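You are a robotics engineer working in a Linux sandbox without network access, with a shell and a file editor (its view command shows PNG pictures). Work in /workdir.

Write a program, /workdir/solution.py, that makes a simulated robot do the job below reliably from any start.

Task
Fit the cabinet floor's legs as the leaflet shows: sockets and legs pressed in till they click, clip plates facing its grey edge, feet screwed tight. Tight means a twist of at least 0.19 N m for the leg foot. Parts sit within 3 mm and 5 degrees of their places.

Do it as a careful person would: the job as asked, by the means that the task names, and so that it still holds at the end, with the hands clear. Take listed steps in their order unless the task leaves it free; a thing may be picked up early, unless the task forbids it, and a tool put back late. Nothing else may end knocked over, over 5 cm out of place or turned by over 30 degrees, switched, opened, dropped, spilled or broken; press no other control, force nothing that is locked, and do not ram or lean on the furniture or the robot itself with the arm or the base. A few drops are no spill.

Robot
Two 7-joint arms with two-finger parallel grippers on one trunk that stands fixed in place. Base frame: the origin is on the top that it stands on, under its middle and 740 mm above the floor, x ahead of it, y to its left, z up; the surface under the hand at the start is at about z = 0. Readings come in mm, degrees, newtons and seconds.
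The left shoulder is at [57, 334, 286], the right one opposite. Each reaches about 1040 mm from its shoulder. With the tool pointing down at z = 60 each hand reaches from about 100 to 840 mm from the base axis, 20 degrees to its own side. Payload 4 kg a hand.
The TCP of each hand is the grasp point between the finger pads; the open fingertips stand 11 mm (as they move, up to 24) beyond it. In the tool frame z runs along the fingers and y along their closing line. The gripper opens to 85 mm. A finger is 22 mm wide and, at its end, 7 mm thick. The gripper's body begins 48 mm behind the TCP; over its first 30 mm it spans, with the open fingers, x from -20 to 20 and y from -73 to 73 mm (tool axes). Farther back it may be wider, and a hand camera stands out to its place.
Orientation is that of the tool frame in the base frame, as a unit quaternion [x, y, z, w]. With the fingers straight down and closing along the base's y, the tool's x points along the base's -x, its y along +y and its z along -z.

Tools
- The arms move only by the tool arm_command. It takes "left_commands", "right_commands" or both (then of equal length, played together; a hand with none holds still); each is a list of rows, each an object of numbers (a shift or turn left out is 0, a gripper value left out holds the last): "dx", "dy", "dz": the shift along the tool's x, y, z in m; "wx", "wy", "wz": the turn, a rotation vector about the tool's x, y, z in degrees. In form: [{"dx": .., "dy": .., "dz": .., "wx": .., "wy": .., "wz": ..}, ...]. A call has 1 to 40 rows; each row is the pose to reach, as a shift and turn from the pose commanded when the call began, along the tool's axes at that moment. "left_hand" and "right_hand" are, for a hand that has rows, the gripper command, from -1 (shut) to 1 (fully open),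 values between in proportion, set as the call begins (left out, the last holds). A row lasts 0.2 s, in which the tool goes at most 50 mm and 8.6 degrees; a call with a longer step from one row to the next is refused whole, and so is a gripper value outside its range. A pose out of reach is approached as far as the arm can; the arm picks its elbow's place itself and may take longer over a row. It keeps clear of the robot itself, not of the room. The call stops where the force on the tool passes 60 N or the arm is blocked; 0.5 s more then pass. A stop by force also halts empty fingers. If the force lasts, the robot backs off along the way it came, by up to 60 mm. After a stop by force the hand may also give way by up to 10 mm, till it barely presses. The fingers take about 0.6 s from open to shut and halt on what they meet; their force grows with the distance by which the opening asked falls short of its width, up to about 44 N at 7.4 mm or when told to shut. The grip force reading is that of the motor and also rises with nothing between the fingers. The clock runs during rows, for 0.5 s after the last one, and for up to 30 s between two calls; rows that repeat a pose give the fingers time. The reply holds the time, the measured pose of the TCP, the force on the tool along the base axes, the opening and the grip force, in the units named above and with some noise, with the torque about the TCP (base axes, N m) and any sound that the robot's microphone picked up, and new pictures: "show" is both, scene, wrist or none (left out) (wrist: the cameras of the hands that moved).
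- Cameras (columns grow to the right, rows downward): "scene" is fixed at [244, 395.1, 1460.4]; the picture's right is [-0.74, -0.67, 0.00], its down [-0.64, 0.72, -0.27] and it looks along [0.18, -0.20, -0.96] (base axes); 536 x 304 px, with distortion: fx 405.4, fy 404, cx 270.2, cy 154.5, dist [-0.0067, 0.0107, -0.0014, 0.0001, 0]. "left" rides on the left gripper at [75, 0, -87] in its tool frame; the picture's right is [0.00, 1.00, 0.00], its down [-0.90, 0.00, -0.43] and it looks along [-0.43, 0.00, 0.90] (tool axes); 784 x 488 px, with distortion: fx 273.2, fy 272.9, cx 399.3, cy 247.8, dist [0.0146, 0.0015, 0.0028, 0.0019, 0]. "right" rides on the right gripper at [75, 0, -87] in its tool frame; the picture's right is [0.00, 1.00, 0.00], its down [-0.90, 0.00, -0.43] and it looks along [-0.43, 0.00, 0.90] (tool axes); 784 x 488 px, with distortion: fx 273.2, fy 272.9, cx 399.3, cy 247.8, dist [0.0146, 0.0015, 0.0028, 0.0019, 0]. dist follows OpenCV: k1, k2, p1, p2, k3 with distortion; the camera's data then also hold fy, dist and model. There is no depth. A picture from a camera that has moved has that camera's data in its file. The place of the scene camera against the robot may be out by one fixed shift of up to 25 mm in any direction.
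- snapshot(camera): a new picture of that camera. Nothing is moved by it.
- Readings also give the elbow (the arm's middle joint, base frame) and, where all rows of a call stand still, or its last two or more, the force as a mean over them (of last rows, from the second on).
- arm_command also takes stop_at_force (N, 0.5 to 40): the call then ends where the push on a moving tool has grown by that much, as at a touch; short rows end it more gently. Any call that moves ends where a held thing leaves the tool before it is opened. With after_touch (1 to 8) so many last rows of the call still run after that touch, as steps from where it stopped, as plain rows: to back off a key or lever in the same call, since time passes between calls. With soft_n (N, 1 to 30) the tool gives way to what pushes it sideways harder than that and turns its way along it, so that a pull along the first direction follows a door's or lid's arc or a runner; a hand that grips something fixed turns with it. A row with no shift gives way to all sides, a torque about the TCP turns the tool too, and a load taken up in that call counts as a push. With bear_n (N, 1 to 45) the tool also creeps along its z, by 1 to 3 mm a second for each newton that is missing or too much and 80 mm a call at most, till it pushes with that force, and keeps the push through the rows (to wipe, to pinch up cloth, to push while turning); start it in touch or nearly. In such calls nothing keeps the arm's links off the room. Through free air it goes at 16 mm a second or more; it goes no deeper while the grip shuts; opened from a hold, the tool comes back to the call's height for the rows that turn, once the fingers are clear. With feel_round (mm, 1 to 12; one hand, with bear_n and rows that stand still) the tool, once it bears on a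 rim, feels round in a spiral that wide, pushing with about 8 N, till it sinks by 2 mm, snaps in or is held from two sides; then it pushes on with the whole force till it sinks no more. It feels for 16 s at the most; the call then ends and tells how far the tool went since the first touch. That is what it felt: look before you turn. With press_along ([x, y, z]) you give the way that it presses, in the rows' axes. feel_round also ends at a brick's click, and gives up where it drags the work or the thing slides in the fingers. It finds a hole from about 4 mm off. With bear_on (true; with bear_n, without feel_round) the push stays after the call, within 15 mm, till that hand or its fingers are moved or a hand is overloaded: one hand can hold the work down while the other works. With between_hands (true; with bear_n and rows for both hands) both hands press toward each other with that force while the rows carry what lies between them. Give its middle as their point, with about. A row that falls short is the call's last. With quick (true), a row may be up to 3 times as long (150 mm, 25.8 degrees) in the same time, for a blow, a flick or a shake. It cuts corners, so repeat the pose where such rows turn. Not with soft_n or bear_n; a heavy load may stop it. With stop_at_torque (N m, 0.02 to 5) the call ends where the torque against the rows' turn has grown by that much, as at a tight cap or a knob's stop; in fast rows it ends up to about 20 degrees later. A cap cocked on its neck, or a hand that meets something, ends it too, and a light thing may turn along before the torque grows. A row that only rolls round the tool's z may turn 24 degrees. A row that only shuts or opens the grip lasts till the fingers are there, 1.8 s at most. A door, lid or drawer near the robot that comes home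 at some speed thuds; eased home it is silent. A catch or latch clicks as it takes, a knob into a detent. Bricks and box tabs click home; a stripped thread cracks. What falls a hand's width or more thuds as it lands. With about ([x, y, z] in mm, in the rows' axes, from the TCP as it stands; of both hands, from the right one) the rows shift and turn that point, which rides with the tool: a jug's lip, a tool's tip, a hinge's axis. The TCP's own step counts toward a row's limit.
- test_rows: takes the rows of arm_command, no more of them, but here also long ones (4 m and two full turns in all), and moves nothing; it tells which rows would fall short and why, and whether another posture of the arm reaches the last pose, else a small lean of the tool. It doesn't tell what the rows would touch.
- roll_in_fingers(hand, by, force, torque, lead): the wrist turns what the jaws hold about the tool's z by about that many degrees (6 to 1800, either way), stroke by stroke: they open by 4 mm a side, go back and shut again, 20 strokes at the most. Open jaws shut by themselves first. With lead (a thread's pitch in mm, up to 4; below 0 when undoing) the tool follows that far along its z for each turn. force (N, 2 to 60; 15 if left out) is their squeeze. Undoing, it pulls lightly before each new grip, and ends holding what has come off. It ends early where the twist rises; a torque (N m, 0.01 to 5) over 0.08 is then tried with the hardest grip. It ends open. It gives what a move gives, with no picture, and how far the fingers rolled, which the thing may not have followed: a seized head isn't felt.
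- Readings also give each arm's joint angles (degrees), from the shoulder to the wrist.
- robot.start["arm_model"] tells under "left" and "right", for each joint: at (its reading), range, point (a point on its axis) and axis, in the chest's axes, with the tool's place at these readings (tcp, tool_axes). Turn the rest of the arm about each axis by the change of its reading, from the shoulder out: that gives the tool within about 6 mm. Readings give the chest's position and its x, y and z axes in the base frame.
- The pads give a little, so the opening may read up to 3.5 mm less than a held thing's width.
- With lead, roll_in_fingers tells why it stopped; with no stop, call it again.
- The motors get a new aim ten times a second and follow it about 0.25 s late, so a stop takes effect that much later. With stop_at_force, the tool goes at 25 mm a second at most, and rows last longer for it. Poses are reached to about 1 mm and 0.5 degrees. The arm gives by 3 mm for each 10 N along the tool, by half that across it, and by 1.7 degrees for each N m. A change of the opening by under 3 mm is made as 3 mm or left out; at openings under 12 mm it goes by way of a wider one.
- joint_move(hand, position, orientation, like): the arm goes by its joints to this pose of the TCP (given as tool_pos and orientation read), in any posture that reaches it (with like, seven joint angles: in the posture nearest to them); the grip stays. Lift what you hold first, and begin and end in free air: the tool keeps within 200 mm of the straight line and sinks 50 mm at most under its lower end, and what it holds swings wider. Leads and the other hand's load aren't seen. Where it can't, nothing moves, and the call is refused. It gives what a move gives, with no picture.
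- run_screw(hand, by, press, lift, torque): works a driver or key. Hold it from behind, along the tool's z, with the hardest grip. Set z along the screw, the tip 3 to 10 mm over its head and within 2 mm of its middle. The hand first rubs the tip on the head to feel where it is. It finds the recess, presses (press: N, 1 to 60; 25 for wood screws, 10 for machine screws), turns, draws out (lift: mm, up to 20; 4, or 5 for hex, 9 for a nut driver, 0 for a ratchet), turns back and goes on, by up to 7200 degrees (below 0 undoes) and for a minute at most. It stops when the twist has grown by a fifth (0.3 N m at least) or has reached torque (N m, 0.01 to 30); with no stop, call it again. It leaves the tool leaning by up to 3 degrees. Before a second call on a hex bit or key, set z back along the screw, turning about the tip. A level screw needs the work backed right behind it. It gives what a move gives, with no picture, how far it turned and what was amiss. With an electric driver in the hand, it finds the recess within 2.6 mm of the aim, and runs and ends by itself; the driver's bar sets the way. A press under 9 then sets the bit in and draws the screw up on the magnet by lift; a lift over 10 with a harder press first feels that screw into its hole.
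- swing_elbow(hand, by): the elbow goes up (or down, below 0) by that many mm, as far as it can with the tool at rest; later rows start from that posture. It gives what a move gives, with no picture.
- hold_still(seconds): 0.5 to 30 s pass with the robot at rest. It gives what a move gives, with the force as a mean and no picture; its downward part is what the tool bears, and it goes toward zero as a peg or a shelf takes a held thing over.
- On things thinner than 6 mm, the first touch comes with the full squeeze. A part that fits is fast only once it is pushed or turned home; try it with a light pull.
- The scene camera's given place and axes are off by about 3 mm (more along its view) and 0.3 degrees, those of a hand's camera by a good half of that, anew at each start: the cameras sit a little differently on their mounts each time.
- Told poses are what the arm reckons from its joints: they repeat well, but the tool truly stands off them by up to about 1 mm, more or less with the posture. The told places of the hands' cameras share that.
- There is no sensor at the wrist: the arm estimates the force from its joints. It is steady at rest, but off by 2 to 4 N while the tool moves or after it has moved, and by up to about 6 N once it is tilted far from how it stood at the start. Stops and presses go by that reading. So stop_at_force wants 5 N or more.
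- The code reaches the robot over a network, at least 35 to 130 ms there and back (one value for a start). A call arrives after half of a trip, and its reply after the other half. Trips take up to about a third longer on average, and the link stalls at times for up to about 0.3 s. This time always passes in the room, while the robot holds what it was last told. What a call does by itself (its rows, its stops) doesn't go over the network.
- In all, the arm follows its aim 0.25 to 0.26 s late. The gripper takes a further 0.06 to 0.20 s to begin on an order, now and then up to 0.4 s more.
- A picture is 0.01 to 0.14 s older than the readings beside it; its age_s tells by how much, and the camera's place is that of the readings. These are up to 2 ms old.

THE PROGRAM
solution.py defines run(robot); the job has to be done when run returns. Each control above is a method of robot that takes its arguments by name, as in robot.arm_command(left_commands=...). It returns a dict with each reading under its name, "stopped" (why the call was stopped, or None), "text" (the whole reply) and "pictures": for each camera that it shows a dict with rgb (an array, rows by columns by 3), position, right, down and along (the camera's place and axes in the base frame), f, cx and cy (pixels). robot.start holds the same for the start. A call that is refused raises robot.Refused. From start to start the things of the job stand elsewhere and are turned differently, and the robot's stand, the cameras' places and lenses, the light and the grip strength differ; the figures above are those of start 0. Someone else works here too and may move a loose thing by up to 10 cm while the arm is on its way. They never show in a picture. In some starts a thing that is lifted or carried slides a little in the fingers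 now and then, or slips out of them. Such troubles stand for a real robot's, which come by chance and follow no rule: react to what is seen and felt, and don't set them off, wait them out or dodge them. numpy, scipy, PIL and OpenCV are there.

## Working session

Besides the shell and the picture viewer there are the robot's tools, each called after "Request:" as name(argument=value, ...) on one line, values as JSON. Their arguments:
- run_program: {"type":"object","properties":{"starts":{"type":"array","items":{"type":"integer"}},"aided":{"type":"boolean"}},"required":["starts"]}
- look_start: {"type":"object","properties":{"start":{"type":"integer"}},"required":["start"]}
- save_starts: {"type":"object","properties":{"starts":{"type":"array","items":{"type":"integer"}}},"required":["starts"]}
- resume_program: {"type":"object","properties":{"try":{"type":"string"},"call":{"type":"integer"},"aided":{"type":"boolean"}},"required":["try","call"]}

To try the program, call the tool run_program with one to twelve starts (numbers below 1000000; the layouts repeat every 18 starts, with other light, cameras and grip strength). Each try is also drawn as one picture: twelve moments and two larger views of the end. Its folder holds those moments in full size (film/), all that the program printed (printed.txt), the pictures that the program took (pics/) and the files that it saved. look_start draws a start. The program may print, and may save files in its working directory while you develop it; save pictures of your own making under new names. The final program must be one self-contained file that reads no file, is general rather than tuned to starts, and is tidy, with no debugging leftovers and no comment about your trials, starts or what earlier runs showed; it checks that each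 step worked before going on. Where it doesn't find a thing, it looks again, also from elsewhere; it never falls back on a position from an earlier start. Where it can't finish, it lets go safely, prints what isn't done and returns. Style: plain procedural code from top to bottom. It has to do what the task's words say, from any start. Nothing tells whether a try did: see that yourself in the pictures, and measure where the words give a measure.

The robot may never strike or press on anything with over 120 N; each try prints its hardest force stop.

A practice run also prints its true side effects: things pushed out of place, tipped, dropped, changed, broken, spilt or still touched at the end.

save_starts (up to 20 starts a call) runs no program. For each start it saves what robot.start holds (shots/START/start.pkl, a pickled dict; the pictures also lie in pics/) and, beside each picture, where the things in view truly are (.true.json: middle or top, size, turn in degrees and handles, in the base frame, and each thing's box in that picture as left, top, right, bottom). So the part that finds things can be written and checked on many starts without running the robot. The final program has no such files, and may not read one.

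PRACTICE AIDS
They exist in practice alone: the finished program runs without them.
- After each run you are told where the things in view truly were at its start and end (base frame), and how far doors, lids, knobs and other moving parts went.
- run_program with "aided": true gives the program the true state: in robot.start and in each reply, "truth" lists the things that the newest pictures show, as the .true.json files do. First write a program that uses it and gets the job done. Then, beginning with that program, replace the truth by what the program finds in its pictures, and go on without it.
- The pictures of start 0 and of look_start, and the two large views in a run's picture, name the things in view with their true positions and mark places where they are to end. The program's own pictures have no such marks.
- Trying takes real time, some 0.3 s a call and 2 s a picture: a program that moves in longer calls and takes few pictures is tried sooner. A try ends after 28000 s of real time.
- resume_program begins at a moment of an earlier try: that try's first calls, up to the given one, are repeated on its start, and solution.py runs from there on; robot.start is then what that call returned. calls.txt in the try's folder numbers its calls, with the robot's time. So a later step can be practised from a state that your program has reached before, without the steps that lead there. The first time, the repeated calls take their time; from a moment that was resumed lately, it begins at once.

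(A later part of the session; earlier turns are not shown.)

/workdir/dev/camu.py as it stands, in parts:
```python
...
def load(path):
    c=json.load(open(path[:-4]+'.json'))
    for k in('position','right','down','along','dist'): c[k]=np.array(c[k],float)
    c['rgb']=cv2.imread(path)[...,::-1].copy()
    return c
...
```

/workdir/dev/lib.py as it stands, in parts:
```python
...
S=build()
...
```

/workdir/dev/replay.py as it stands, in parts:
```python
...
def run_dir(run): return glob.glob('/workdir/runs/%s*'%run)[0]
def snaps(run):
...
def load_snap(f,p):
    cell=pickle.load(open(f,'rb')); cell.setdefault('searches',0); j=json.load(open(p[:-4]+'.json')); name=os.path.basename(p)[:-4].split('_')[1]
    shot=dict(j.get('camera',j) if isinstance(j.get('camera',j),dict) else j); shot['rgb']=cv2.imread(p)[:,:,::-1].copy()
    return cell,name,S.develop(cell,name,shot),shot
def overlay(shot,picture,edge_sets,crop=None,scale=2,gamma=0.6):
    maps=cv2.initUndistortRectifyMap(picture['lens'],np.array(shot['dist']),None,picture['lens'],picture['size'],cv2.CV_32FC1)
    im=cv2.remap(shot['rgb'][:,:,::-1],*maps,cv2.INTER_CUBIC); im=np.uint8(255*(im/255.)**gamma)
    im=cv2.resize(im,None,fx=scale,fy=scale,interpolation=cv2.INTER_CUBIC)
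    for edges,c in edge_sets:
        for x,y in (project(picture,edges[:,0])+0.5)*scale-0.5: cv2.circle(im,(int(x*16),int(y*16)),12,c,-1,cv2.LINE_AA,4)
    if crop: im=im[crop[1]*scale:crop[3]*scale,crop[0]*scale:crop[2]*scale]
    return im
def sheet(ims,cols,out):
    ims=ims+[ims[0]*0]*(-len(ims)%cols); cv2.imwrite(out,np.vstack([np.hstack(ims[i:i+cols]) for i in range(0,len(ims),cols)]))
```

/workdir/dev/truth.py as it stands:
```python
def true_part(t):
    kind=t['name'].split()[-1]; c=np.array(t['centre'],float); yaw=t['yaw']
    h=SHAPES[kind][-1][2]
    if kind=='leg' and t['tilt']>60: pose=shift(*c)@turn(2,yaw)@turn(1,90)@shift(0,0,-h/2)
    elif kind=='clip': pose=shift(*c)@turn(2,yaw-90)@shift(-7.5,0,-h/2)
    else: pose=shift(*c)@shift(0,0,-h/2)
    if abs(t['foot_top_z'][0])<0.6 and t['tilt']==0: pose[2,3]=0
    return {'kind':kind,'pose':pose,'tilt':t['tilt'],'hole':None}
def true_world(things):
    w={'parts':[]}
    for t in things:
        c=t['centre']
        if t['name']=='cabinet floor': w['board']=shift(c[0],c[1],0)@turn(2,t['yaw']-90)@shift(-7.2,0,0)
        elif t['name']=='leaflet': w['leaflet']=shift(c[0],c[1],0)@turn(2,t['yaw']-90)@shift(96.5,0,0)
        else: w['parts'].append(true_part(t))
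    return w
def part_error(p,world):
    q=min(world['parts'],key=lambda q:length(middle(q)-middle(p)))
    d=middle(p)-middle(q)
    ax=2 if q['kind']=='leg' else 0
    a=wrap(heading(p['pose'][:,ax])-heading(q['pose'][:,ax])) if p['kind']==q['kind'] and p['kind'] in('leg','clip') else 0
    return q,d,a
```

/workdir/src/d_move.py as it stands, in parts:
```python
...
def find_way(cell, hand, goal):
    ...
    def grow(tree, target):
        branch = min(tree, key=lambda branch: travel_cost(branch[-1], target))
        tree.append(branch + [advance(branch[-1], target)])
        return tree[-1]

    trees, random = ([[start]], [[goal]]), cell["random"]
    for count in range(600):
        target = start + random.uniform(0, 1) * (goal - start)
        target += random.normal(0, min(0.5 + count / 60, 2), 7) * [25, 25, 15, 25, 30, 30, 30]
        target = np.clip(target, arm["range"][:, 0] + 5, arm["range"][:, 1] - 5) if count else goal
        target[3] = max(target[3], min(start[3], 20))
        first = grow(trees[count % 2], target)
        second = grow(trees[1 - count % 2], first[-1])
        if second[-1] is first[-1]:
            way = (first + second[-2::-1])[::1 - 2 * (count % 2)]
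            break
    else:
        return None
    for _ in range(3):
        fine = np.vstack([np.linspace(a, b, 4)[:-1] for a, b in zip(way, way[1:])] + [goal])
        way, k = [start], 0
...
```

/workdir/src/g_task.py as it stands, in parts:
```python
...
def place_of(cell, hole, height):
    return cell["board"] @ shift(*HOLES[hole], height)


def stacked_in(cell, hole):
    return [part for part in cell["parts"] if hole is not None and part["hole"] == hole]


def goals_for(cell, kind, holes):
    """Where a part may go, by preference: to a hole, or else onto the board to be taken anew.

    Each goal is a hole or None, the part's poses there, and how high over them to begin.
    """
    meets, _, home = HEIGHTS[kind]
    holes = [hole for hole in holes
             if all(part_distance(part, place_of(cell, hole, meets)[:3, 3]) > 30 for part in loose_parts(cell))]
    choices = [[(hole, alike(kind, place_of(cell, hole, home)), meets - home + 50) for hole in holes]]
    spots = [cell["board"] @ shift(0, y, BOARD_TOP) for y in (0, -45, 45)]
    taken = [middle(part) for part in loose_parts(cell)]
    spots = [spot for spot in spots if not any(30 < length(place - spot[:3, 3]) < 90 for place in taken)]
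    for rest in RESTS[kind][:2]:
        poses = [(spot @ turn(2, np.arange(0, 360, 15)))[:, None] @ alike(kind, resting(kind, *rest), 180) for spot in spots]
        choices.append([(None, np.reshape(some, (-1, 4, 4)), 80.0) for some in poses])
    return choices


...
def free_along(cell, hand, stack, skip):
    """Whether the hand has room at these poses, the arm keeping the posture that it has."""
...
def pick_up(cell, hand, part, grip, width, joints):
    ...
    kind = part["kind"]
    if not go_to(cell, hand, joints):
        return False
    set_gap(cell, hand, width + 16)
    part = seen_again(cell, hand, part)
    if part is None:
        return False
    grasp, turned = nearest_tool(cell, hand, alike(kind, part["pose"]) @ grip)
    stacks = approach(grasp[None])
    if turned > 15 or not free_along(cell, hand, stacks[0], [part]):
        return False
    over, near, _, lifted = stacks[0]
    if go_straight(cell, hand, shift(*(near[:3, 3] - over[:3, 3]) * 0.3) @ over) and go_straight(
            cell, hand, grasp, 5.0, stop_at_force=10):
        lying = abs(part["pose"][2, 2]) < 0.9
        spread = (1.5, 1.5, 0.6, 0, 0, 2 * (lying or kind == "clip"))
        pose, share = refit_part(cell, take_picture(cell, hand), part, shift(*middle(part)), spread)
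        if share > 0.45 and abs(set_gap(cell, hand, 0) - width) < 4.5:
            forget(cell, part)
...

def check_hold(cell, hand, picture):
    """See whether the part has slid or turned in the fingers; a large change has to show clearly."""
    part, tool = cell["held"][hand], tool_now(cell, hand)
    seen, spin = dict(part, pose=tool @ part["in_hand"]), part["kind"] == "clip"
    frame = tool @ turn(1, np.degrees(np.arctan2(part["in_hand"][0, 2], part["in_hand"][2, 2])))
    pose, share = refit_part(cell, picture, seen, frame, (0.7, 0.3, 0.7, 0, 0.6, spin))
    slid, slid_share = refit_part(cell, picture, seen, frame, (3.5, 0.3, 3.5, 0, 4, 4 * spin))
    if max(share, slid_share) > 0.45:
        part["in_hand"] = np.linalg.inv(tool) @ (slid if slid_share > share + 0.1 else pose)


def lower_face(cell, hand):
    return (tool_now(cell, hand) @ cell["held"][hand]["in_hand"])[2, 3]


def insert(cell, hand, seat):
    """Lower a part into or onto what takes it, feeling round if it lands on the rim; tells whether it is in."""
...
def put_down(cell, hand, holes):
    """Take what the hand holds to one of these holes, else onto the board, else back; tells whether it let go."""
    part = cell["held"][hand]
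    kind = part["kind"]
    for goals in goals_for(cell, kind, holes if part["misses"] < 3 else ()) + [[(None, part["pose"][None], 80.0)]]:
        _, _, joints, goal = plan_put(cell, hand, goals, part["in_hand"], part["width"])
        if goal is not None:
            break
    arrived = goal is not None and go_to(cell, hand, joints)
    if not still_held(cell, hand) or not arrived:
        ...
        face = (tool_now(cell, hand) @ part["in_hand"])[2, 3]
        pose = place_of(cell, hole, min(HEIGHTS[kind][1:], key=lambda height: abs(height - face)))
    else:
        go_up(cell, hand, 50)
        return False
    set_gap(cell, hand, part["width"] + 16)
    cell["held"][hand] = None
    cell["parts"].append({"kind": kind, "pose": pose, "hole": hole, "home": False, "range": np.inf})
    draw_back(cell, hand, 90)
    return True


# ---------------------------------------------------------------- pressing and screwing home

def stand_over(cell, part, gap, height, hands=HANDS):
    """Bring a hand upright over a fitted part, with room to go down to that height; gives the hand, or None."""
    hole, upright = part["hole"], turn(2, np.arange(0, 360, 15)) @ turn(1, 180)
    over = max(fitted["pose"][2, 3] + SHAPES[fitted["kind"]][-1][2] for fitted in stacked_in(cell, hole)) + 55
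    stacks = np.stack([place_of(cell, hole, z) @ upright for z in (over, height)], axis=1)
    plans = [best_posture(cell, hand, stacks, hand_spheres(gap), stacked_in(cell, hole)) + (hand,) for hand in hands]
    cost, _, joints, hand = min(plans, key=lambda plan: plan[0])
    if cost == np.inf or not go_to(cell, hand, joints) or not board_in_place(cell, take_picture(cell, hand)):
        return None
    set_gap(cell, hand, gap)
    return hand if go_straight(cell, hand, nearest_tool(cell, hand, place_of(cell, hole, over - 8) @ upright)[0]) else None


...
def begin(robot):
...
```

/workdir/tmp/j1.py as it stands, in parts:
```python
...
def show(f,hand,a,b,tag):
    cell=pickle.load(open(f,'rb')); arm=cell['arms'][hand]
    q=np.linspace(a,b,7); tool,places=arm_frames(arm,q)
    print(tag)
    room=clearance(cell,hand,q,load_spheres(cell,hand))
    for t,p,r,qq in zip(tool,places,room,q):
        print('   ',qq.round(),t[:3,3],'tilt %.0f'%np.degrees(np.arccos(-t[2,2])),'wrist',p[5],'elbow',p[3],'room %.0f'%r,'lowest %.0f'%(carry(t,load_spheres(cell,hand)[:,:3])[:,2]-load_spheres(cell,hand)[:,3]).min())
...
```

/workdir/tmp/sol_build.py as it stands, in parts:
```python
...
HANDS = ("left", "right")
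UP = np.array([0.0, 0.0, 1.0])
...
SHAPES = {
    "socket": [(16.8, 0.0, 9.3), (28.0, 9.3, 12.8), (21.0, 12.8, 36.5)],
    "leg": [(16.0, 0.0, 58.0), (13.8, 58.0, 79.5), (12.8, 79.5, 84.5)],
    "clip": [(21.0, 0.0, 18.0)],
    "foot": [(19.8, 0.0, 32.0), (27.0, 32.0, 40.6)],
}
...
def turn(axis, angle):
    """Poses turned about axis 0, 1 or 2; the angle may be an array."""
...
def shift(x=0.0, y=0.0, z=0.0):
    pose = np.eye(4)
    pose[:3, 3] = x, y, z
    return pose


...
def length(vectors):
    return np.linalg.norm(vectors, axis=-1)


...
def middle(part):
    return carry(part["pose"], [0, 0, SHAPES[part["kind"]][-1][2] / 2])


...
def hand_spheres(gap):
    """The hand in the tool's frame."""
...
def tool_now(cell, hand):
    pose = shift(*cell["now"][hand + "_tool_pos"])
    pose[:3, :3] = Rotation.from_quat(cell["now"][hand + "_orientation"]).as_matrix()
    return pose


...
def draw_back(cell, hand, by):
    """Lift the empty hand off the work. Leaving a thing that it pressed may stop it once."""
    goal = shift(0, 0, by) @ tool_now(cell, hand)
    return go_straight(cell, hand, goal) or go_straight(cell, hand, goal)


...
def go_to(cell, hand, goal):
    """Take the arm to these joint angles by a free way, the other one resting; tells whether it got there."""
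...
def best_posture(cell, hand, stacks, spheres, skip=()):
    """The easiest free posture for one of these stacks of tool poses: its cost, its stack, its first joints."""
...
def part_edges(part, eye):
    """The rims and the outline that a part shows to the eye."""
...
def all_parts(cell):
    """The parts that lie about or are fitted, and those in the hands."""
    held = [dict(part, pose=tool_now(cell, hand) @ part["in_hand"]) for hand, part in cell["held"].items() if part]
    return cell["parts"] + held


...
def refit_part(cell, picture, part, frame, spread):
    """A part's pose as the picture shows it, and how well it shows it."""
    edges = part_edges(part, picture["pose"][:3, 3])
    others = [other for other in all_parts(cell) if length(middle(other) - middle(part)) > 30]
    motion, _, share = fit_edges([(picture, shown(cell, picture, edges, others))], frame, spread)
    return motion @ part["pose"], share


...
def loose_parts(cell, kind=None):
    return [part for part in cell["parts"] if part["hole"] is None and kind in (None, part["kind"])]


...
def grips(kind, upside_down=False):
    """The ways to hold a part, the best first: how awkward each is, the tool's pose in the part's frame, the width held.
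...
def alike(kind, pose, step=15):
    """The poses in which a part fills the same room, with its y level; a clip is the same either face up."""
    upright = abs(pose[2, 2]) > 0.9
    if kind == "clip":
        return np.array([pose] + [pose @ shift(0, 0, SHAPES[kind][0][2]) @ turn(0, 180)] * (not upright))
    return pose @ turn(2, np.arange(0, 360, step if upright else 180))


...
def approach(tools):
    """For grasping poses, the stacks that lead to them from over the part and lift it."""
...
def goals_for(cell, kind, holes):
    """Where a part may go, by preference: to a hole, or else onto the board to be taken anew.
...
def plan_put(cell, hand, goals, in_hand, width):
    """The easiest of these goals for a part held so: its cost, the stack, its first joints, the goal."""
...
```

```bash
cd /workdir && grep -n "pick_up left clip\[463" runs/030_start26/log.txt; sed -n '551,575p;628,672p' runs/030_start26/log.txt | sed -E 's/ q \[[^]]*\]//' | cut -c1-230; ls runs/030_start26/state_03[3-9]*
```

```text
551:## pick_up left clip[463.0, 462.2, 9.0] yaw-65.0 m1.48 lean 0 width 42
## pick_up left clip[463.0, 462.2, 9.0] yaw-65.0 m1.48 lean 0 width 42
305 t613 joint r  -> [466.4, -325.5, 308.6] F [0.0, 0.3, -0.1] Tz 0.0 gap 0.0  
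306 t616 joint r  -> [239.0, -542.2, 395.4] F [0.3, -0.5, -0.4] Tz -0.15 gap 0.0 OFFPOSTURE[-50.0, -5.0, -0.0, 95.0, -0.0, 90.0, -96.0] 
307 t621 joint l  -> [462.8, 462.0, 111.3] F [0.8, 0.1, -0.1] Tz 0.01 gap 48.5 OFFPOSTURE[-18.0, 30.0, 0.0, 107.0, 0.0, 43.0, -97.0] 
308 t622 arm_c l left_han=0.36 n=1 to=[0, 0, 0, 0, 0, 0] -> [462.8, 462.0, 111.2] F [0.7, 0.1, -0.1] Tz 0.01 gap 58.4  
309 snap left
   #   seen clip[462.9, 462.7, 9.0] yaw-65.2 m1.63
   # again clip[462.9, 462.7, 9.0] yaw-65.2 m1.63 share 0.95
310 t623 arm_c l n=1 to=[0.6, 0.3, 15.0, -0.0, -0.0, 0.2] -> [462.4, 462.9, 96.2] F [-0.1, -0.2, 1.2] Tz 0.1 gap 58.4  
311 t626 arm_c l stop_at_=10 n=14 to=[-0.0, 0.0, 70.0, 0.0, -0.0, 0.0] -> [462.2, 462.8, 26.1] F [0.3, -1.1, 0.1] Tz 0.18 gap 58.4  
312 snap left
   # refit pick_up clip[463.0, 462.6, 9.0] yaw-65.2 m1.63 moved [0.2, -0.1, -0.0] turned [0.0, 0.0, 0.0] share 0.91
313 t628 arm_c l left_han=-1.0 n=1 to=[0, 0, 0, 0, 0, 0] -> [462.7, 462.9, 26.6] F [-0.2, -1.4, -0.2] Tz -0.08 gap 41.9  
314 t629 arm_c l n=3 to=[-0.0, 0.0, -75.0, 0.0, -0.0, 0.0] -> [462.9, 463.0, 101.7] F [0.5, -0.7, 0.2] Tz -0.07 gap 17.5  ['stopped in row 3 (left hand): the held thing left the tool; the commanded pose is now the measured one']
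## -> pick_up FAILED
315 t634 joint l  -> [490.4, 462.9, 211.0] F [-0.2, -0.3, -0.9] Tz -0.11 gap 0.0  
316 t638 joint l  -> [479.9, 453.6, 338.4] F [0.4, 0.3, 0.7] Tz -0.03 gap 0.0  
317 snap left
   # board [312.2, 200.0] 179.94 share 0.71 True
   #   seen clip[323.2, 598.7, 9.0] yaw168.5 m1.26
   #   seen foot[84.6, 91.7, 20.3] m1.48
   #   seen foot[311.7, -59.2, 20.3] m1.48
   #   seen clip[494.2, 481.6, 21.0] tilt90>-145 m1.62
## pick_up left clip[323.3, 598.8, 9.0] yaw168.4 m1.36 lean 0 width 42
318 t645 joint l  -> [323.2, 598.2, 111.3] F [1.2, 0.4, -0.7] Tz 0.04 gap 0.0  
349 t711 arm_c l left_han=0.71 n=1 to=[0, 0, 0, 0, 0, 0] -> [529.1, 495.0, 109.7] F [0.7, 0.8, 0.1] Tz 0.15 gap 73.3  
350 snap left
   #   seen clip[495.0, 481.0, 21.0] tilt90>-146 m1.31
   # again clip[495.0, 481.0, 21.0] tilt90>-146 m1.31 share 0.74
351 t712 arm_c l n=1 to=[4.2, 1.5, 14.4, 0.3, 0.0, 0.6] -> [526.6, 492.5, 94.9] F [0.1, -0.1, 1.0] Tz 0.09 gap 73.3  
352 t716 arm_c l stop_at_=10 n=15 to=[18.1, 0.9, 67.6, -0.0, -0.0, 0.0] -> [511.3, 482.6, 27.3] F [0.9, -0.4, 2.4] Tz 0.11 gap 73.3  
353 snap left
   # refit pick_up clip[495.0, 481.0, 21.1] tilt90>-146 m1.31 moved [0.0, -0.0, 0.1] turned [0.0, 0.0, 0.2] share 0.82
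354 t718 arm_c l left_han=-1.0 n=1 to=[0, 0, 0, 0, 0, 0] -> [511.5, 482.7, 27.6] F [0.9, -0.6, 2.5] Tz 0.09 gap 56.8  
355 t719 arm_c l n=3 to=[-37.5, -2.0, -64.9, -0.0, -0.0, 0.0] -> [511.3, 482.6, 103.1] F [-0.1, 0.5, 1.0] Tz 0.09 gap 56.8  
## -> pick_up OK
## put_down left clip [0]
356 t721 joint l  -> [437.6, 228.5, 121.4] F [0.8, 1.8, 1.9] Tz -0.05 gap 56.8  
357 t723 joint l  -> [329.7, 246.0, 127.8] F [1.3, -1.0, 1.7] Tz -0.12 gap 56.8  
358 snap left
   # refit check_hold clip[313.8, 245.5, 121.3] tilt90>-150 m1.31 moved [0.6, 0.1, -0.0] turned [-0.0, 0.1, 0.0] share 0.82
   # refit check_hold clip[314.1, 245.7, 121.3] tilt90>-150 m1.31 moved [0.9, 0.3, 0.0] turned [-0.2, 0.2, 0.0] share 0.79
   # held now clip[313.8, 245.5, 121.3] tilt90>-150 m1.31
359 t727 arm_c l stop_at_=10 n=14 to=[33.4, 1.5, 59.3, -0.0, 0.1, 0.0] -> [329.3, 246.1, 58.9] F [-0.4, 0.9, 2.7] Tz 0.34 gap 56.8  
360 t729 arm_c l stop_at_=8 n=14 to=[12.9, 0.6, 22.6, -0.0, 0.0, -0.0] -> [329.2, 246.0, 47.9] F [0.4, 0.6, 2.5] Tz 0.28 gap 56.8  ['stopped in row 9 (left hand): TOUCH']
361 t730 arm_c l left_han=0.71 n=1 to=[0, 0, 0, 0, 0, 0] -> [329.1, 245.9, 47.9] F [0.1, 0.8, 1.8] Tz 0.28 gap 73.6  
362 t732 arm_c l n=4 to=[-45.2, -2.3, -77.8, -0.0, 0.5, 0.0] -> [328.6, 245.4, 137.8] F [-0.5, 0.1, 0.8] Tz 0.0 gap 73.6  
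## -> put_down OK
## pick_up left clip[313.7, 245.6, 41.0] tilt90>-150 lean 60 width 57
363 t733 joint l  -> [349.7, 256.4, 129.3] F [-0.1, -0.8, 1.1] Tz -0.08 gap 73.6  
364 t734 arm_c l left_han=0.71 n=1 to=[0, 0, 0, 0, 0, 0] -> [349.6, 256.1, 129.6] F [-0.1, -0.7, 1.3] Tz -0.08 gap 73.6  
365 snap left
   #   seen clip[312.8, 245.5, 41.0] tilt90>-150 m1.35
   # again clip[312.8, 245.5, 41.0] tilt90>-150 m1.35 share 0.93
366 t736 arm_c l n=1 to=[3.3, -0.3, 15.0, -0.1, -0.0, -0.1] -> [345.2, 255.0, 114.9] F [0.5, -0.2, 2.4] Tz 0.13 gap 73.6  
367 t740 arm_c l stop_at_=10 n=14 to=[18.1, 0.9, 67.6, -0.0, -0.0, 0.0] -> [328.7, 246.2, 46.9] F [0.4, 0.0, 2.6] Tz 0.21 gap 73.6  
368 snap left
   # refit pick_up clip[312.5, 245.2, 41.3] tilt90>-150 m1.35 moved [-0.3, -0.4, 0.3] turned [-0.0, -0.0, -0.2] share 0.86
369 t741 arm_c l left_han=-1.0 n=1 to=[0, 0, 0, 0, 0, 0] -> [328.9, 246.3, 47.3] F [0.4, -0.1, 2.7] Tz 0.17 gap 56.8  
370 t742 arm_c l n=3 to=[-37.5, -2.0, -64.9, -0.0, -0.0, 0.0] -> [328.8, 246.2, 123.3] F [0.0, -0.9, 0.6] Tz -0.01 gap 56.8  
## -> pick_up OK
## put_down left clip [0]
371 t743 joint l  -> [330.7, 246.3, 127.3] F [-1.1, -0.6, 0.9] Tz 0.0 gap 56.8  
372 snap left
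   # refit check_hold clip[314.7, 245.8, 121.4] tilt90>-150 m1.35 moved [0.6, 0.2, 0.1] turned [0.1, 0.1, -0.0] share 0.75
   # refit check_hold clip[315.0, 246.0, 121.5] tilt90>-150 m1.35 moved [0.9, 0.4, 0.2] turned [0.1, 0.1, 0.0] share 0.77
   # held now clip[314.7, 245.8, 121.4] tilt90>-150 m1.35
373 t747 arm_c l stop_at_=10 n=14 to=[33.6, 1.6, 59.3, -0.1, -0.0, 0.1] -> [329.4, 246.1, 58.4] F [0.6, -0.6, 1.2] Tz 0.01 gap 56.8  
374 t749 arm_c l stop_at_=8 n=14 to=[13.0, 0.6, 22.5, 0.0, 0.0, 0.0] -> [329.8, 246.0, 47.4] F [-0.7, 0.8, 1.8] Tz 0.16 gap 56.8  ['stopped in row 9 (left hand): TOUCH']
375 t750 arm_c l left_han=0.71 n=1 to=[0, 0, 0, 0, 0, 0] -> [329.8, 246.0, 47.4] F [-0.8, 0.7, 1.3] Tz 0.16 gap 73.6  
runs/030_start26/state_0333.pkl
runs/030_start26/state_0342.pkl
runs/030_start26/state_0345.pkl
runs/030_start26/state_0355.pkl
runs/030_start26/state_0362.pkl
runs/030_start26/state_0370.pkl
runs/030_start26/state_0376.pkl
runs/030_start26/state_0384.pkl
runs/030_start26/state_0390.pkl
runs/030_start26/state_0398.pkl
```

```bash
cd /workdir && cat > tmp/j10.py <<'E'
exec(open('/workdir/dev/lib.py').read())
np.set_printoptions(suppress=True,linewidth=200,precision=1)
cell=pickle.load(open('runs/030_start26/state_0362.pkl','rb'))
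part=loose_parts(cell,'clip')[0]
G=goals_for(cell,'clip',[0])
for awk,grip,width in grips('clip'):
  if width!=57: continue
  for hand in HANDS:
    st=approach(alike('clip',part['pose'])@grip); c=best_posture(cell,hand,st,hand_spheres(width+16),[part])[0]
    if c<np.inf: print(awk,hand,'lean %.0f'%np.degrees(np.arccos(-grip[2,2])),np.linalg.inv(grip)[:3,3],'pick %.0f'%c,[round(plan_put(cell,hand,g,np.linalg.inv(grip),width)[0]) if np.isfinite(plan_put(cell,hand,g,np.linalg.inv(grip),width)[0]) else None for g in G])
cell=pickle.load(open('runs/030_start26/state_0370.pkl','rb')); part=cell['held']['left']; print(part['in_hand'])
print([plan_put(cell,'left',g,part['in_hand'],57)[0] for g in goals_for(cell,'clip',[0])])
E
python3 tmp/j10.py
```

```text
160 right lean 30 [ 9.9 -7.5 25. ] pick 100 [106, 76, 97]
220 left lean 45 [14.3  7.5 22.1] pick 324 [59, 45, 46]
220 right lean 45 [-14.3   7.5  22.1] pick 92 [124, 78, 97]
220 right lean 45 [14.3 -7.5 22.1] pick 92 [122, 75, 78]
220 left lean 45 [-14.3  -7.5  22.1] pick 281 [80, 36, 13]
280 left lean 60 [16.9  7.5 17.5] pick 39 [36, None, 16]
280 right lean 60 [-16.9   7.5  17.5] pick 93 [84, 80, 74]
280 right lean 60 [16.9 -7.5 17.5] pick 90 [86, None, 78]
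280 left lean 60 [-16.9  -7.5  17.5] pick 3 [56, 44, 6]
400 left lean 90 [-15.    7.5   7.8] pick 90 [None, None, 38]
400 right lean 90 [-15.    7.5   7.8] pick 87 [None, None, 78]
400 left lean 90 [15.   7.5  7.8] pick 82 [None, None, 40]
400 right lean 90 [15.   7.5  7.8] pick 87 [None, None, 79]
400 left lean 90 [-15.   -7.5   7.8] pick 76 [None, None, 37]
400 right lean 90 [-15.   -7.5   7.8] pick 83 [None, None, 78]
400 left lean 90 [15.  -7.5  7.8] pick 85 [None, None, 38]
400 right lean 90 [15.  -7.5  7.8] pick 82 [None, None, 79]
480 right lean 110 [17.3  7.5  1.5] pick 86 [None, None, 78]
480 left lean 110 [-17.3   7.5   1.5] pick 24 [None, None, 17]
480 right lean 110 [-17.3   7.5   1.5] pick 245 [None, None, 78]
480 left lean 110 [17.3 -7.5  1.5] pick 4 [None, None, 10]
480 right lean 110 [17.3 -7.5  1.5] pick 241 [None, None, 76]
480 right lean 110 [-17.3  -7.5   1.5] pick 83 [None, None, 77]
560 left lean 130 [-15.4   7.5  -5.2] pick 50 [None, None, 31]
560 right lean 130 [15.4  7.5 -5.2] pick 90 [None, None, 76]
560 right lean 130 [-15.4  -7.5  -5.2] pick 89 [None, None, 78]
560 left lean 130 [15.4 -7.5 -5.2] pick 6 [None, None, 5]
[[ 0.  -0.5 -0.9 -1.9]
 [ 1.   0.  -0.  -7.5]
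 [ 0.  -0.9  0.5  8.2]
 [ 0.   0.   0.   1. ]]
[inf, inf, np.float64(0.551435845393607)]
```

```bash
cd /workdir && python3 - <<'E'
p='src/d_move.py'; s=open(p).read()
s=s.replace('''        target = np.clip(target, arm["range"][:, 0] + 5, arm["range"][:, 1] - 5) if count else goal
        target[3] = max(target[3], min(start[3], 20))
        first = grow(trees[count % 2], target)
''','''        target[3] = max(target[3], 20)
        first = grow(trees[count % 2], np.clip(target, *(arm["range"] + [5, -5]).T) if count else goal)
''')
open(p,'w').write(s)
p='src/g_task.py'; s=open(p).read()
s=s.replace('''    stacks = approach(grasp[None])
    if turned > 15 or not free_along(cell, hand, stacks[0], [part]):
''','''    part["pose"], stacks = grasp @ np.linalg.inv(grip), approach(grasp[None])
    if turned > 15 or len(stacks) == 0 or not free_along(cell, hand, stacks[0], [part]):
''')
open(p,'w').write(s)
E
cat > tmp/r12.py <<'E'
exec(open('/workdir/dev/replay.py').read())
ims=[]
for n,f,p,(step,nxt) in snaps('030_start31'):
    if n not in (109,112,116,131): continue
    cell,hand,pic,shot=load_snap(f,p); eye=pic['pose'][:3,3]
    parts=[q for q in all_parts(cell) if q['kind']=='socket' and q['hole'] is None]
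    ims.append(overlay(shot,pic,[(part_edges(q,eye),(0,0,255)) for q in parts],crop=(240,130,560,430),scale=2,gamma=0.45))
sheet(ims,2,'tmp/a.png')
E
python3 tmp/r12.py
```

```text
(no output)
```

View /workdir/tmp/a.png

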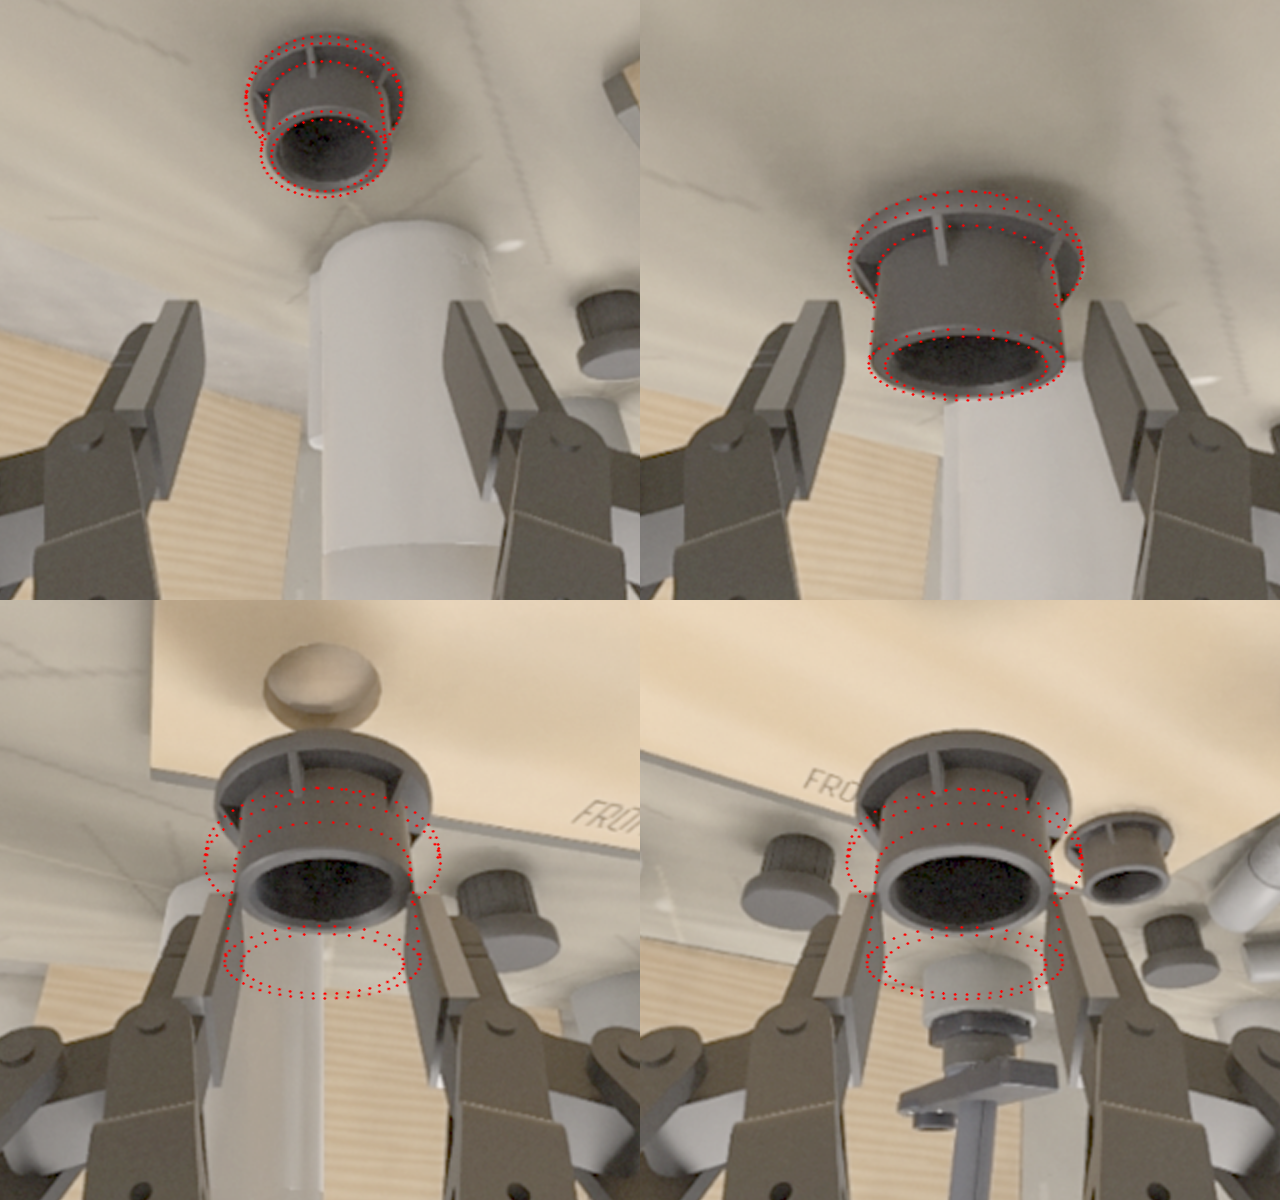

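```bash
cd /workdir && python3 - <<'E'
p='src/g_task.py'; s=open(p).read()
old=s[s.index('def check_hold'):s.index('def lower_face')]
new='''def check_hold(cell, hand, picture):
    """See whether the part has slid or turned in the fingers; the larger the change, the clearer it has to show."""
    part, tool = cell["held"][hand], tool_now(cell, hand)
    held, spin = tool @ part["in_hand"], part["kind"] == "clip"
    frame = tool @ turn(1, np.degrees(np.arctan2(part["in_hand"][0, 2], part["in_hand"][2, 2])))
    fits = [refit_part(cell, picture, dict(part, pose=held), frame, (0.7, 0.3, 0.7, 0, 0.6, spin))]
    for slide in (0 * UP, -9 * UP, -18 * UP, 9 * tool[:3, 2], 18 * tool[:3, 2]):
        slid = dict(part, pose=shift(*slide) @ held)
        pose, share = refit_part(cell, picture, slid, frame, (3.5, 0.3, 3.5, 0, 4, 4 * spin))
        fits.append((pose, share - 0.1 - length(slide) / 200))
    pose, share = max(fits, key=lambda fit: fit[1])
    if share > 0.42:
        part["in_hand"] = np.linalg.inv(tool) @ pose


'''
s=s.replace(old,new); open(p,'w').write(s)
E
cat > tmp/r13.py <<'E'
exec(open('/workdir/dev/replay.py').read())
for run in sys.argv[1:]:
  log=open(run_dir(run)+'/log.txt').read().split('\n')
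  for n,f,p,(step,nxt) in snaps(run):
    if 'check_hold' not in nxt: continue
    if run=='030_start26' and n>400: break
    cell,hand,pic,shot=load_snap(f,p); part=cell['held'][hand]; tool=tool_now(cell,hand)
    before=tool@part['in_hand']; sh=[]
    rp=S.refit_part
    def spy(*a):
        r=rp(*a); sh.append(r[1]); return r
    S.refit_part=spy; S.check_hold(cell,hand,pic); S.refit_part=rp
    after=tool@part['in_hand']; d=middle(dict(part,pose=after))-middle(dict(part,pose=before)); a=np.degrees(Rotation.from_matrix(after[:3,:3]@before[:3,:3].T).magnitude())
    i=[k for k,l in enumerate(log) if l.startswith('%d snap'%n)][0]; out=[l.strip() for l in log[i:i+14] if 'insert' in l or 'feel_rou' in l]
    if length(d)>2.5 or a>2.5 or max(sh)<0.6 or len(out)>1: print(run,n,part['kind'],np.round(sh,2),d.round(1),'%.1f'%a,len(out),out[-1:] )
E
python3 tmp/r13.py 030_start26 030_start27 030_start31 030_start32 030_start34 030_start35 > tmp/pa.txt 2>&1 & python3 tmp/r13.py 024_start18 024_start20 024_start21 024_start22 024_start24 024_start25 024_start33 > tmp/pb.txt 2>&1; wait; cat tmp/pa.txt tmp/pb.txt
```

```text
030_start31 116 socket [0.3  0.32 0.7  0.74 0.68 0.71] [  0.5  -0.1 -16.9] 0.0 1 ['# insert False lower face 29.3']
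030_start31 120 socket [0.29 0.28 0.7  0.74 0.68 0.72] [  0.5   0.2 -16.9] 0.2 1 ['# insert False lower face 29.1']
030_start31 124 socket [0.28 0.32 0.73 0.74 0.7  0.73] [  0.3   0.1 -16.9] 0.1 2 ['# insert False lower face 29.0']
030_start31 131 socket [0.35 0.4  0.71 0.76 0.56 0.7 ] [ -0.4  -0.1 -17.2] 2.3 0 []
030_start31 144 socket [0.7  0.72 0.6  0.59 0.5  0.57] [ 2.4 -1.5  0.4] 1.8 1 ['# insert True lower face 13.5']
030_start31 202 leg [0.54 0.54 0.64 0.47 0.62 0.67] [-0.1 -0.4  0.7] 0.1 2 ['# insert True lower face 26.8']
030_start32 195 leg [0.6  0.54 0.59 0.5  0.59 0.46] [ 0.1 -0.1  0.3] 0.5 1 ['# insert True lower face 27.5']
030_start32 265 clip [0.8  0.82 0.84 0.42 0.8  0.38] [-1.7 -0.3 -0. ] 6.5 1 ['# insert True lower face 46.3']
030_start35 184 leg [0.62 0.51 0.52 0.48 0.66 0.63] [ 0.5 -0.8  0.1] 0.2 2 ['# insert True lower face 26.8']
030_start35 436 foot [0.81 0.92 0.88 0.88 0.91 0.89] [ 1.1 -0.6 -1. ] 5.0 2 ['# insert True lower face 90.1']
024_start18 152 leg [0.87 0.88 0.65 0.71 0.6  0.69] [0.3 0.8 0.5] 0.1 2 ['# insert True lower face 27.3']
024_start18 181 leg [0.66 0.62 0.65 0.48 0.66 0.58] [0.2 0.1 0.3] 0.2 2 ['# insert True lower face 27.2']
024_start20 101 socket [0.54 0.55 0.51 0.36 0.5  0.47] [-0.  -0.3  0.1] 0.9 1 ['# insert True lower face 12.4']
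024_start22 150 leg [0.49 0.51 0.53 0.45 0.55 0.56] [ 0.5 -1.1  0.7] 0.3 1 ['# insert True lower face 27.6']
024_start22 263 leg [0.61 0.61 0.61 0.46 0.61 0.62] [-0.   0.9 -0.1] 0.2 2 ['# insert False lower face 44.0']
024_start22 270 leg [0.63 0.61 0.51 0.46 0.64 0.43] [-0.   0.3  0.5] 0.1 2 ['# insert False lower face 44.6']
024_start22 278 leg [0.62 0.61 0.61 0.44 0.62 0.39] [ 0.5 -0.2 -0.6] 0.1 2 ['# insert False lower face 44.0']
024_start24 190 leg [0.73 0.75 0.64 0.61 0.81 0.59] [-0.1 -0.1  0.1] 0.5 2 ['# insert True lower face 27.3']
024_start24 224 leg [0.64 0.64 0.5  0.42 0.66 0.46] [ 0.2 -0.3 -0.2] 0.3 2 ['# insert False lower face 44.0']
024_start24 231 leg [0.66 0.63 0.46 0.44 0.68 0.42] [ 0.   0.2 -0. ] 0.1 2 ['# insert False lower face 44.1']
024_start24 238 leg [0.67 0.76 0.48 0.49 0.73 0.49] [-0.4  0.2 -0.1] 0.8 2 ['# insert False lower face 43.7']
024_start25 228 leg [0.61 0.55 0.6  0.46 0.64 0.62] [ 0.5 -1.  -0.1] 0.9 2 ['# insert True lower face 28.8']
```

```bash
cd /workdir && python3 - <<'E'
p='src/g_task.py'; s=open(p).read()
s=s.replace('''    Each goal is a hole or None, the part's poses there, and how high over them to begin.
    """''','''    Each goal is a hole or None, the part's poses there, and how high over them to begin. Tightening a
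    foot shifts the board a little, so the feet begin nearest to an arm's column, where reach is scarcest.
    """''')
s=s.replace('''    choices = [[(hole, alike(kind, place_of(cell, hole, home)), meets - home + 50) for hole in holes]]
''','''    holes.sort(key=lambda hole: min(length(place_of(cell, hole, 0)[:3, 3] - arm["points"][0]) for arm in cell["arms"].values()))
    goals = [(hole, alike(kind, place_of(cell, hole, home)), meets - home + 50) for hole in holes]
    choices = [[goal] for goal in goals] if kind == "foot" else [goals]
''')
s=s.replace('''else back; tells whether it let go."""''','''else back; tells whether it is in a hole."""''')
s=s.replace('''    draw_back(cell, hand, 90)
    return True


# ---''','''    draw_back(cell, hand, 90)
    return hole is not None


# ---''')
old=s[s.index('    over = max(fitted["pose"]'):s.index('    if cost == np.inf or not go_to(cell, hand, joints) or not board_in_place')]
new='''    top = max(fitted["pose"][2, 3] + SHAPES[fitted["kind"]][-1][2] for fitted in stacked_in(cell, hole))
    for over in (top + 55, top + 38):
        stacks = np.stack([place_of(cell, hole, z) @ upright for z in (over, height)], axis=1)
        plans = [best_posture(cell, hand, stacks, hand_spheres(gap), stacked_in(cell, hole)) + (hand,) for hand in hands]
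        cost, _, joints, hand = min(plans, key=lambda plan: plan[0])
        if cost < np.inf:
            break
'''
s=s.replace(old,new)
open(p,'w').write(s)
E
grep "^##\|seen sock\|again" runs/030_start34/log.txt | sed -n '18,110p' | cut -c1-150
```

```text
   #   seen socket[267.3, 489.3, 18.2] m1.61
   # again socket[351.7, 401.1, 18.2] m1.83 share 0.91
## -> pick_up OK
## put_down left socket [0, 1, 2]
## -> put_down OK
## press_home socket hole 1
## -> press_home OK
## pick_up left socket[267.3, 489.3, 18.2] m1.61 lean 15 width 41
   #   seen socket[267.8, 488.9, 18.2] m1.67
   #   seen socket[155.1, 519.9, 18.2] m1.17
   # again socket[267.8, 488.9, 18.2] m1.67 share 0.84
## -> pick_up OK
## put_down left socket [0, 2]
## -> put_down OK
## press_home socket hole 2
## -> press_home OK
## pick_up left socket[155.1, 519.9, 18.2] m1.17 lean 15 width 41
   #   seen socket[157.1, 520.0, 18.2] m1.75
   # again socket[157.1, 520.0, 18.2] m1.75 share 0.82
## -> pick_up OK
## put_down left socket [0]
## -> put_down FAILED
   #   seen socket[199.3, 554.6, 18.2] tilt180>0 m1.54
## pick_up left socket[199.3, 554.6, 18.2] tilt180>0 m1.54 lean 165 width 55
   # again None
## -> pick_up FAILED
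   #   seen socket[198.7, 555.5, 18.2] tilt180>0 m1.52
## NO PLAN socket [0] []
   #   seen socket[199.5, 552.1, 18.2] tilt180>0 m1.61
## pick_up left socket[199.5, 552.1, 18.2] tilt180>0 m1.61 lean 165 width 55
   #   seen socket[200.5, 552.2, 18.2] tilt180>0 m1.18
   # again socket[200.5, 552.2, 18.2] tilt180>0 m1.18 share 0.71
## -> pick_up OK
## put_down left socket [0]
## -> put_down OK
## pick_up left socket[200.5, 552.2, 18.3] tilt180>-9 lean 165 width 55
   #   seen socket[200.7, 552.8, 18.2] tilt180>0 m1.16
   # again socket[200.7, 552.8, 18.2] tilt180>0 m1.16 share 0.68
## -> pick_up OK
## put_down left socket [0]
## -> put_down OK
## pick_up left socket[200.7, 552.8, 18.3] tilt180>-2 lean 165 width 55
   #   seen socket[200.7, 552.7, 18.2] tilt180>0 m1.15
   # again socket[200.7, 552.7, 18.2] tilt180>0 m1.15 share 0.67
## -> pick_up OK
## put_down left socket [0]
## -> put_down OK
## pick_up left socket[200.7, 552.7, 18.3] tilt180>-2 lean 165 width 55
   #   seen socket[200.0, 552.5, 18.2] tilt180>0 m1.45
   # again socket[200.0, 552.5, 18.2] tilt180>0 m1.45 share 0.70
## -> pick_up OK
## put_down left socket [0]
## -> put_down OK
## pick_up left socket[200.0, 552.5, 18.2] tilt180>-5 lean 165 width 55
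   #   seen socket[200.0, 552.9, 18.2] tilt180>0 m1.42
   # again socket[200.0, 552.9, 18.2] tilt180>0 m1.42 share 0.67
## -> pick_up OK
## put_down left socket [0]
## -> put_down OK
## pick_up left socket[200.0, 552.9, 18.2] tilt180>-1 lean 165 width 55
   #   seen socket[199.8, 553.1, 18.2] tilt180>0 m1.25
   # again socket[199.8, 553.1, 18.2] tilt180>0 m1.25 share 0.70
## -> pick_up OK
## put_down left socket [0]
## -> put_down OK
## pick_up left socket[199.8, 553.1, 18.2] tilt180>-6 lean 165 width 55
   #   seen socket[199.6, 553.2, 18.2] tilt180>0 m1.27
   # again socket[199.6, 553.2, 18.2] tilt180>0 m1.27 share 0.71
## -> pick_up OK
## put_down left socket [0]
## -> put_down OK
## pick_up left socket[199.6, 553.2, 18.2] tilt180>5 lean 165 width 55
   #   seen socket[199.7, 553.6, 18.2] tilt180>0 m1.58
   # again socket[199.7, 553.6, 18.2] tilt180>0 m1.58 share 0.73
## -> pick_up OK
## put_down left socket [0]
## -> put_down OK
## pick_up left socket[313.6, 106.0, 45.4] tilt106>-105 lean 60 width 41
   #   seen socket[300.9, 107.8, 45.4] tilt106>-96 m1.51
   # again socket[300.9, 107.8, 45.4] tilt106>-96 m1.51 share 0.82
## -> pick_up OK
## put_down left socket [0]
## -> put_down OK
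## press_home socket hole 0
## -> press_home OK
## pick_up right leg[373.9, -137.0, 16.0] tilt90>101 m1.42 lean 45 width 32
   # again leg[372.8, -138.3, 16.0] tilt90>101 m1.52 share 0.73
## -> pick_up OK
## put_down right leg [0, 1, 2, 3]
## -> put_down OK
## press_home leg hole 1
## -> press_home OK
## pick_up right leg[442.2, -132.1, 16.0] tilt90>-101 m1.51 lean 45 width 32
```

```bash
cd /workdir && grep -n "pick_up left socket\[200.5" -A22 runs/030_start34/log.txt | sed -E 's/ q \[[^]]*\]//' | cut -c1-220; ls runs/030_start34/state_01[4-6]*
```

```text
396:## pick_up left socket[200.5, 552.2, 18.3] tilt180>-9 lean 165 width 55
397-177 t460 joint l  -> [209.8, 561.3, 118.8] F [1.5, 0.6, -0.7] Tz 0.2 gap 70.7  
398-178 t461 arm_c l left_han=0.67 n=1 to=[0, 0, 0, 0, 0, 0] -> [209.7, 561.4, 119.1] F [1.6, 0.6, -0.7] Tz 0.19 gap 70.7  
399-179 snap left
400-   #     blemish 0.80 foot[207.0, 558.5, 20.3] m0.80
401-   #     blemish 0.75 foot[202.7, 554.9, 20.3] m0.61
402-   #   seen socket[200.7, 552.8, 18.2] tilt180>0 m1.16
403-   # again socket[200.7, 552.8, 18.2] tilt180>0 m1.16 share 0.68
404-180 t462 arm_c l n=1 to=[2.6, -0.2, 14.7, -0.0, -0.0, 0.0] -> [209.0, 560.4, 103.3] F [0.3, 0.4, -0.8] Tz 0.17 gap 70.7  
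405-181 t466 arm_c l stop_at_=10 n=14 to=[9.1, 0.0, 69.4, -0.0, -0.0, 0.0] -> [202.4, 554.0, 33.9] F [0.6, -0.3, -0.2] Tz 0.08 gap 70.7  
406-182 snap left
407-   # refit pick_up socket[200.8, 552.7, 18.1] tilt180>0 m1.16 moved [0.1, -0.1, -0.2] turned [0.0, 0.0, 0.0] share 0.76
408-183 t467 arm_c l left_han=-1.0 n=1 to=[0, 0, 0, 0, 0, 0] -> [202.5, 554.1, 34.2] F [0.8, -0.4, -0.1] Tz 0.09 gap 55.1  
409-184 t468 arm_c l n=3 to=[-19.4, 0.0, -72.4, -0.0, -0.0, 0.0] -> [202.3, 554.3, 109.5] F [0.0, -0.2, -0.7] Tz 0.07 gap 55.1  
410-## -> pick_up OK
411-## put_down left socket [0]
412-185 t469 joint l  -> [201.9, 554.0, 114.6] F [-0.2, 0.2, -0.4] Tz 0.05 gap 55.1  
413-186 snap left
414-   # refit check_hold socket[200.7, 552.3, 98.4] tilt180>-131 m1.16 moved [0.3, -0.2, -0.1] turned [-0.1, 0.1, -0.0] share 0.69
415-   # refit check_hold socket[200.7, 552.3, 98.4] tilt180>-132 m1.16 moved [0.3, -0.2, -0.1] turned [-0.1, 0.1, -0.0] share 0.68
416-   # held now socket[200.7, 552.3, 98.4] tilt180>-131 m1.16
417-187 t473 arm_c l stop_at_=10 n=14 to=[17.7, -0.3, 65.6, 0.0, 0.1, 0.0] -> [202.4, 554.3, 46.2] F [0.7, 0.0, -0.9] Tz 0.15 gap 55.1  
418-188 t475 arm_c l stop_at_=8 n=13 to=[6.7, 0.0, 25.1, 0.0, 0.0, -0.0] -> [202.4, 554.2, 34.3] F [0.7, -0.3, -0.7] Tz 0.06 gap 55.1  ['stopped in row 9 (left hand): TOUCH']
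runs/030_start34/state_0157.pkl
```

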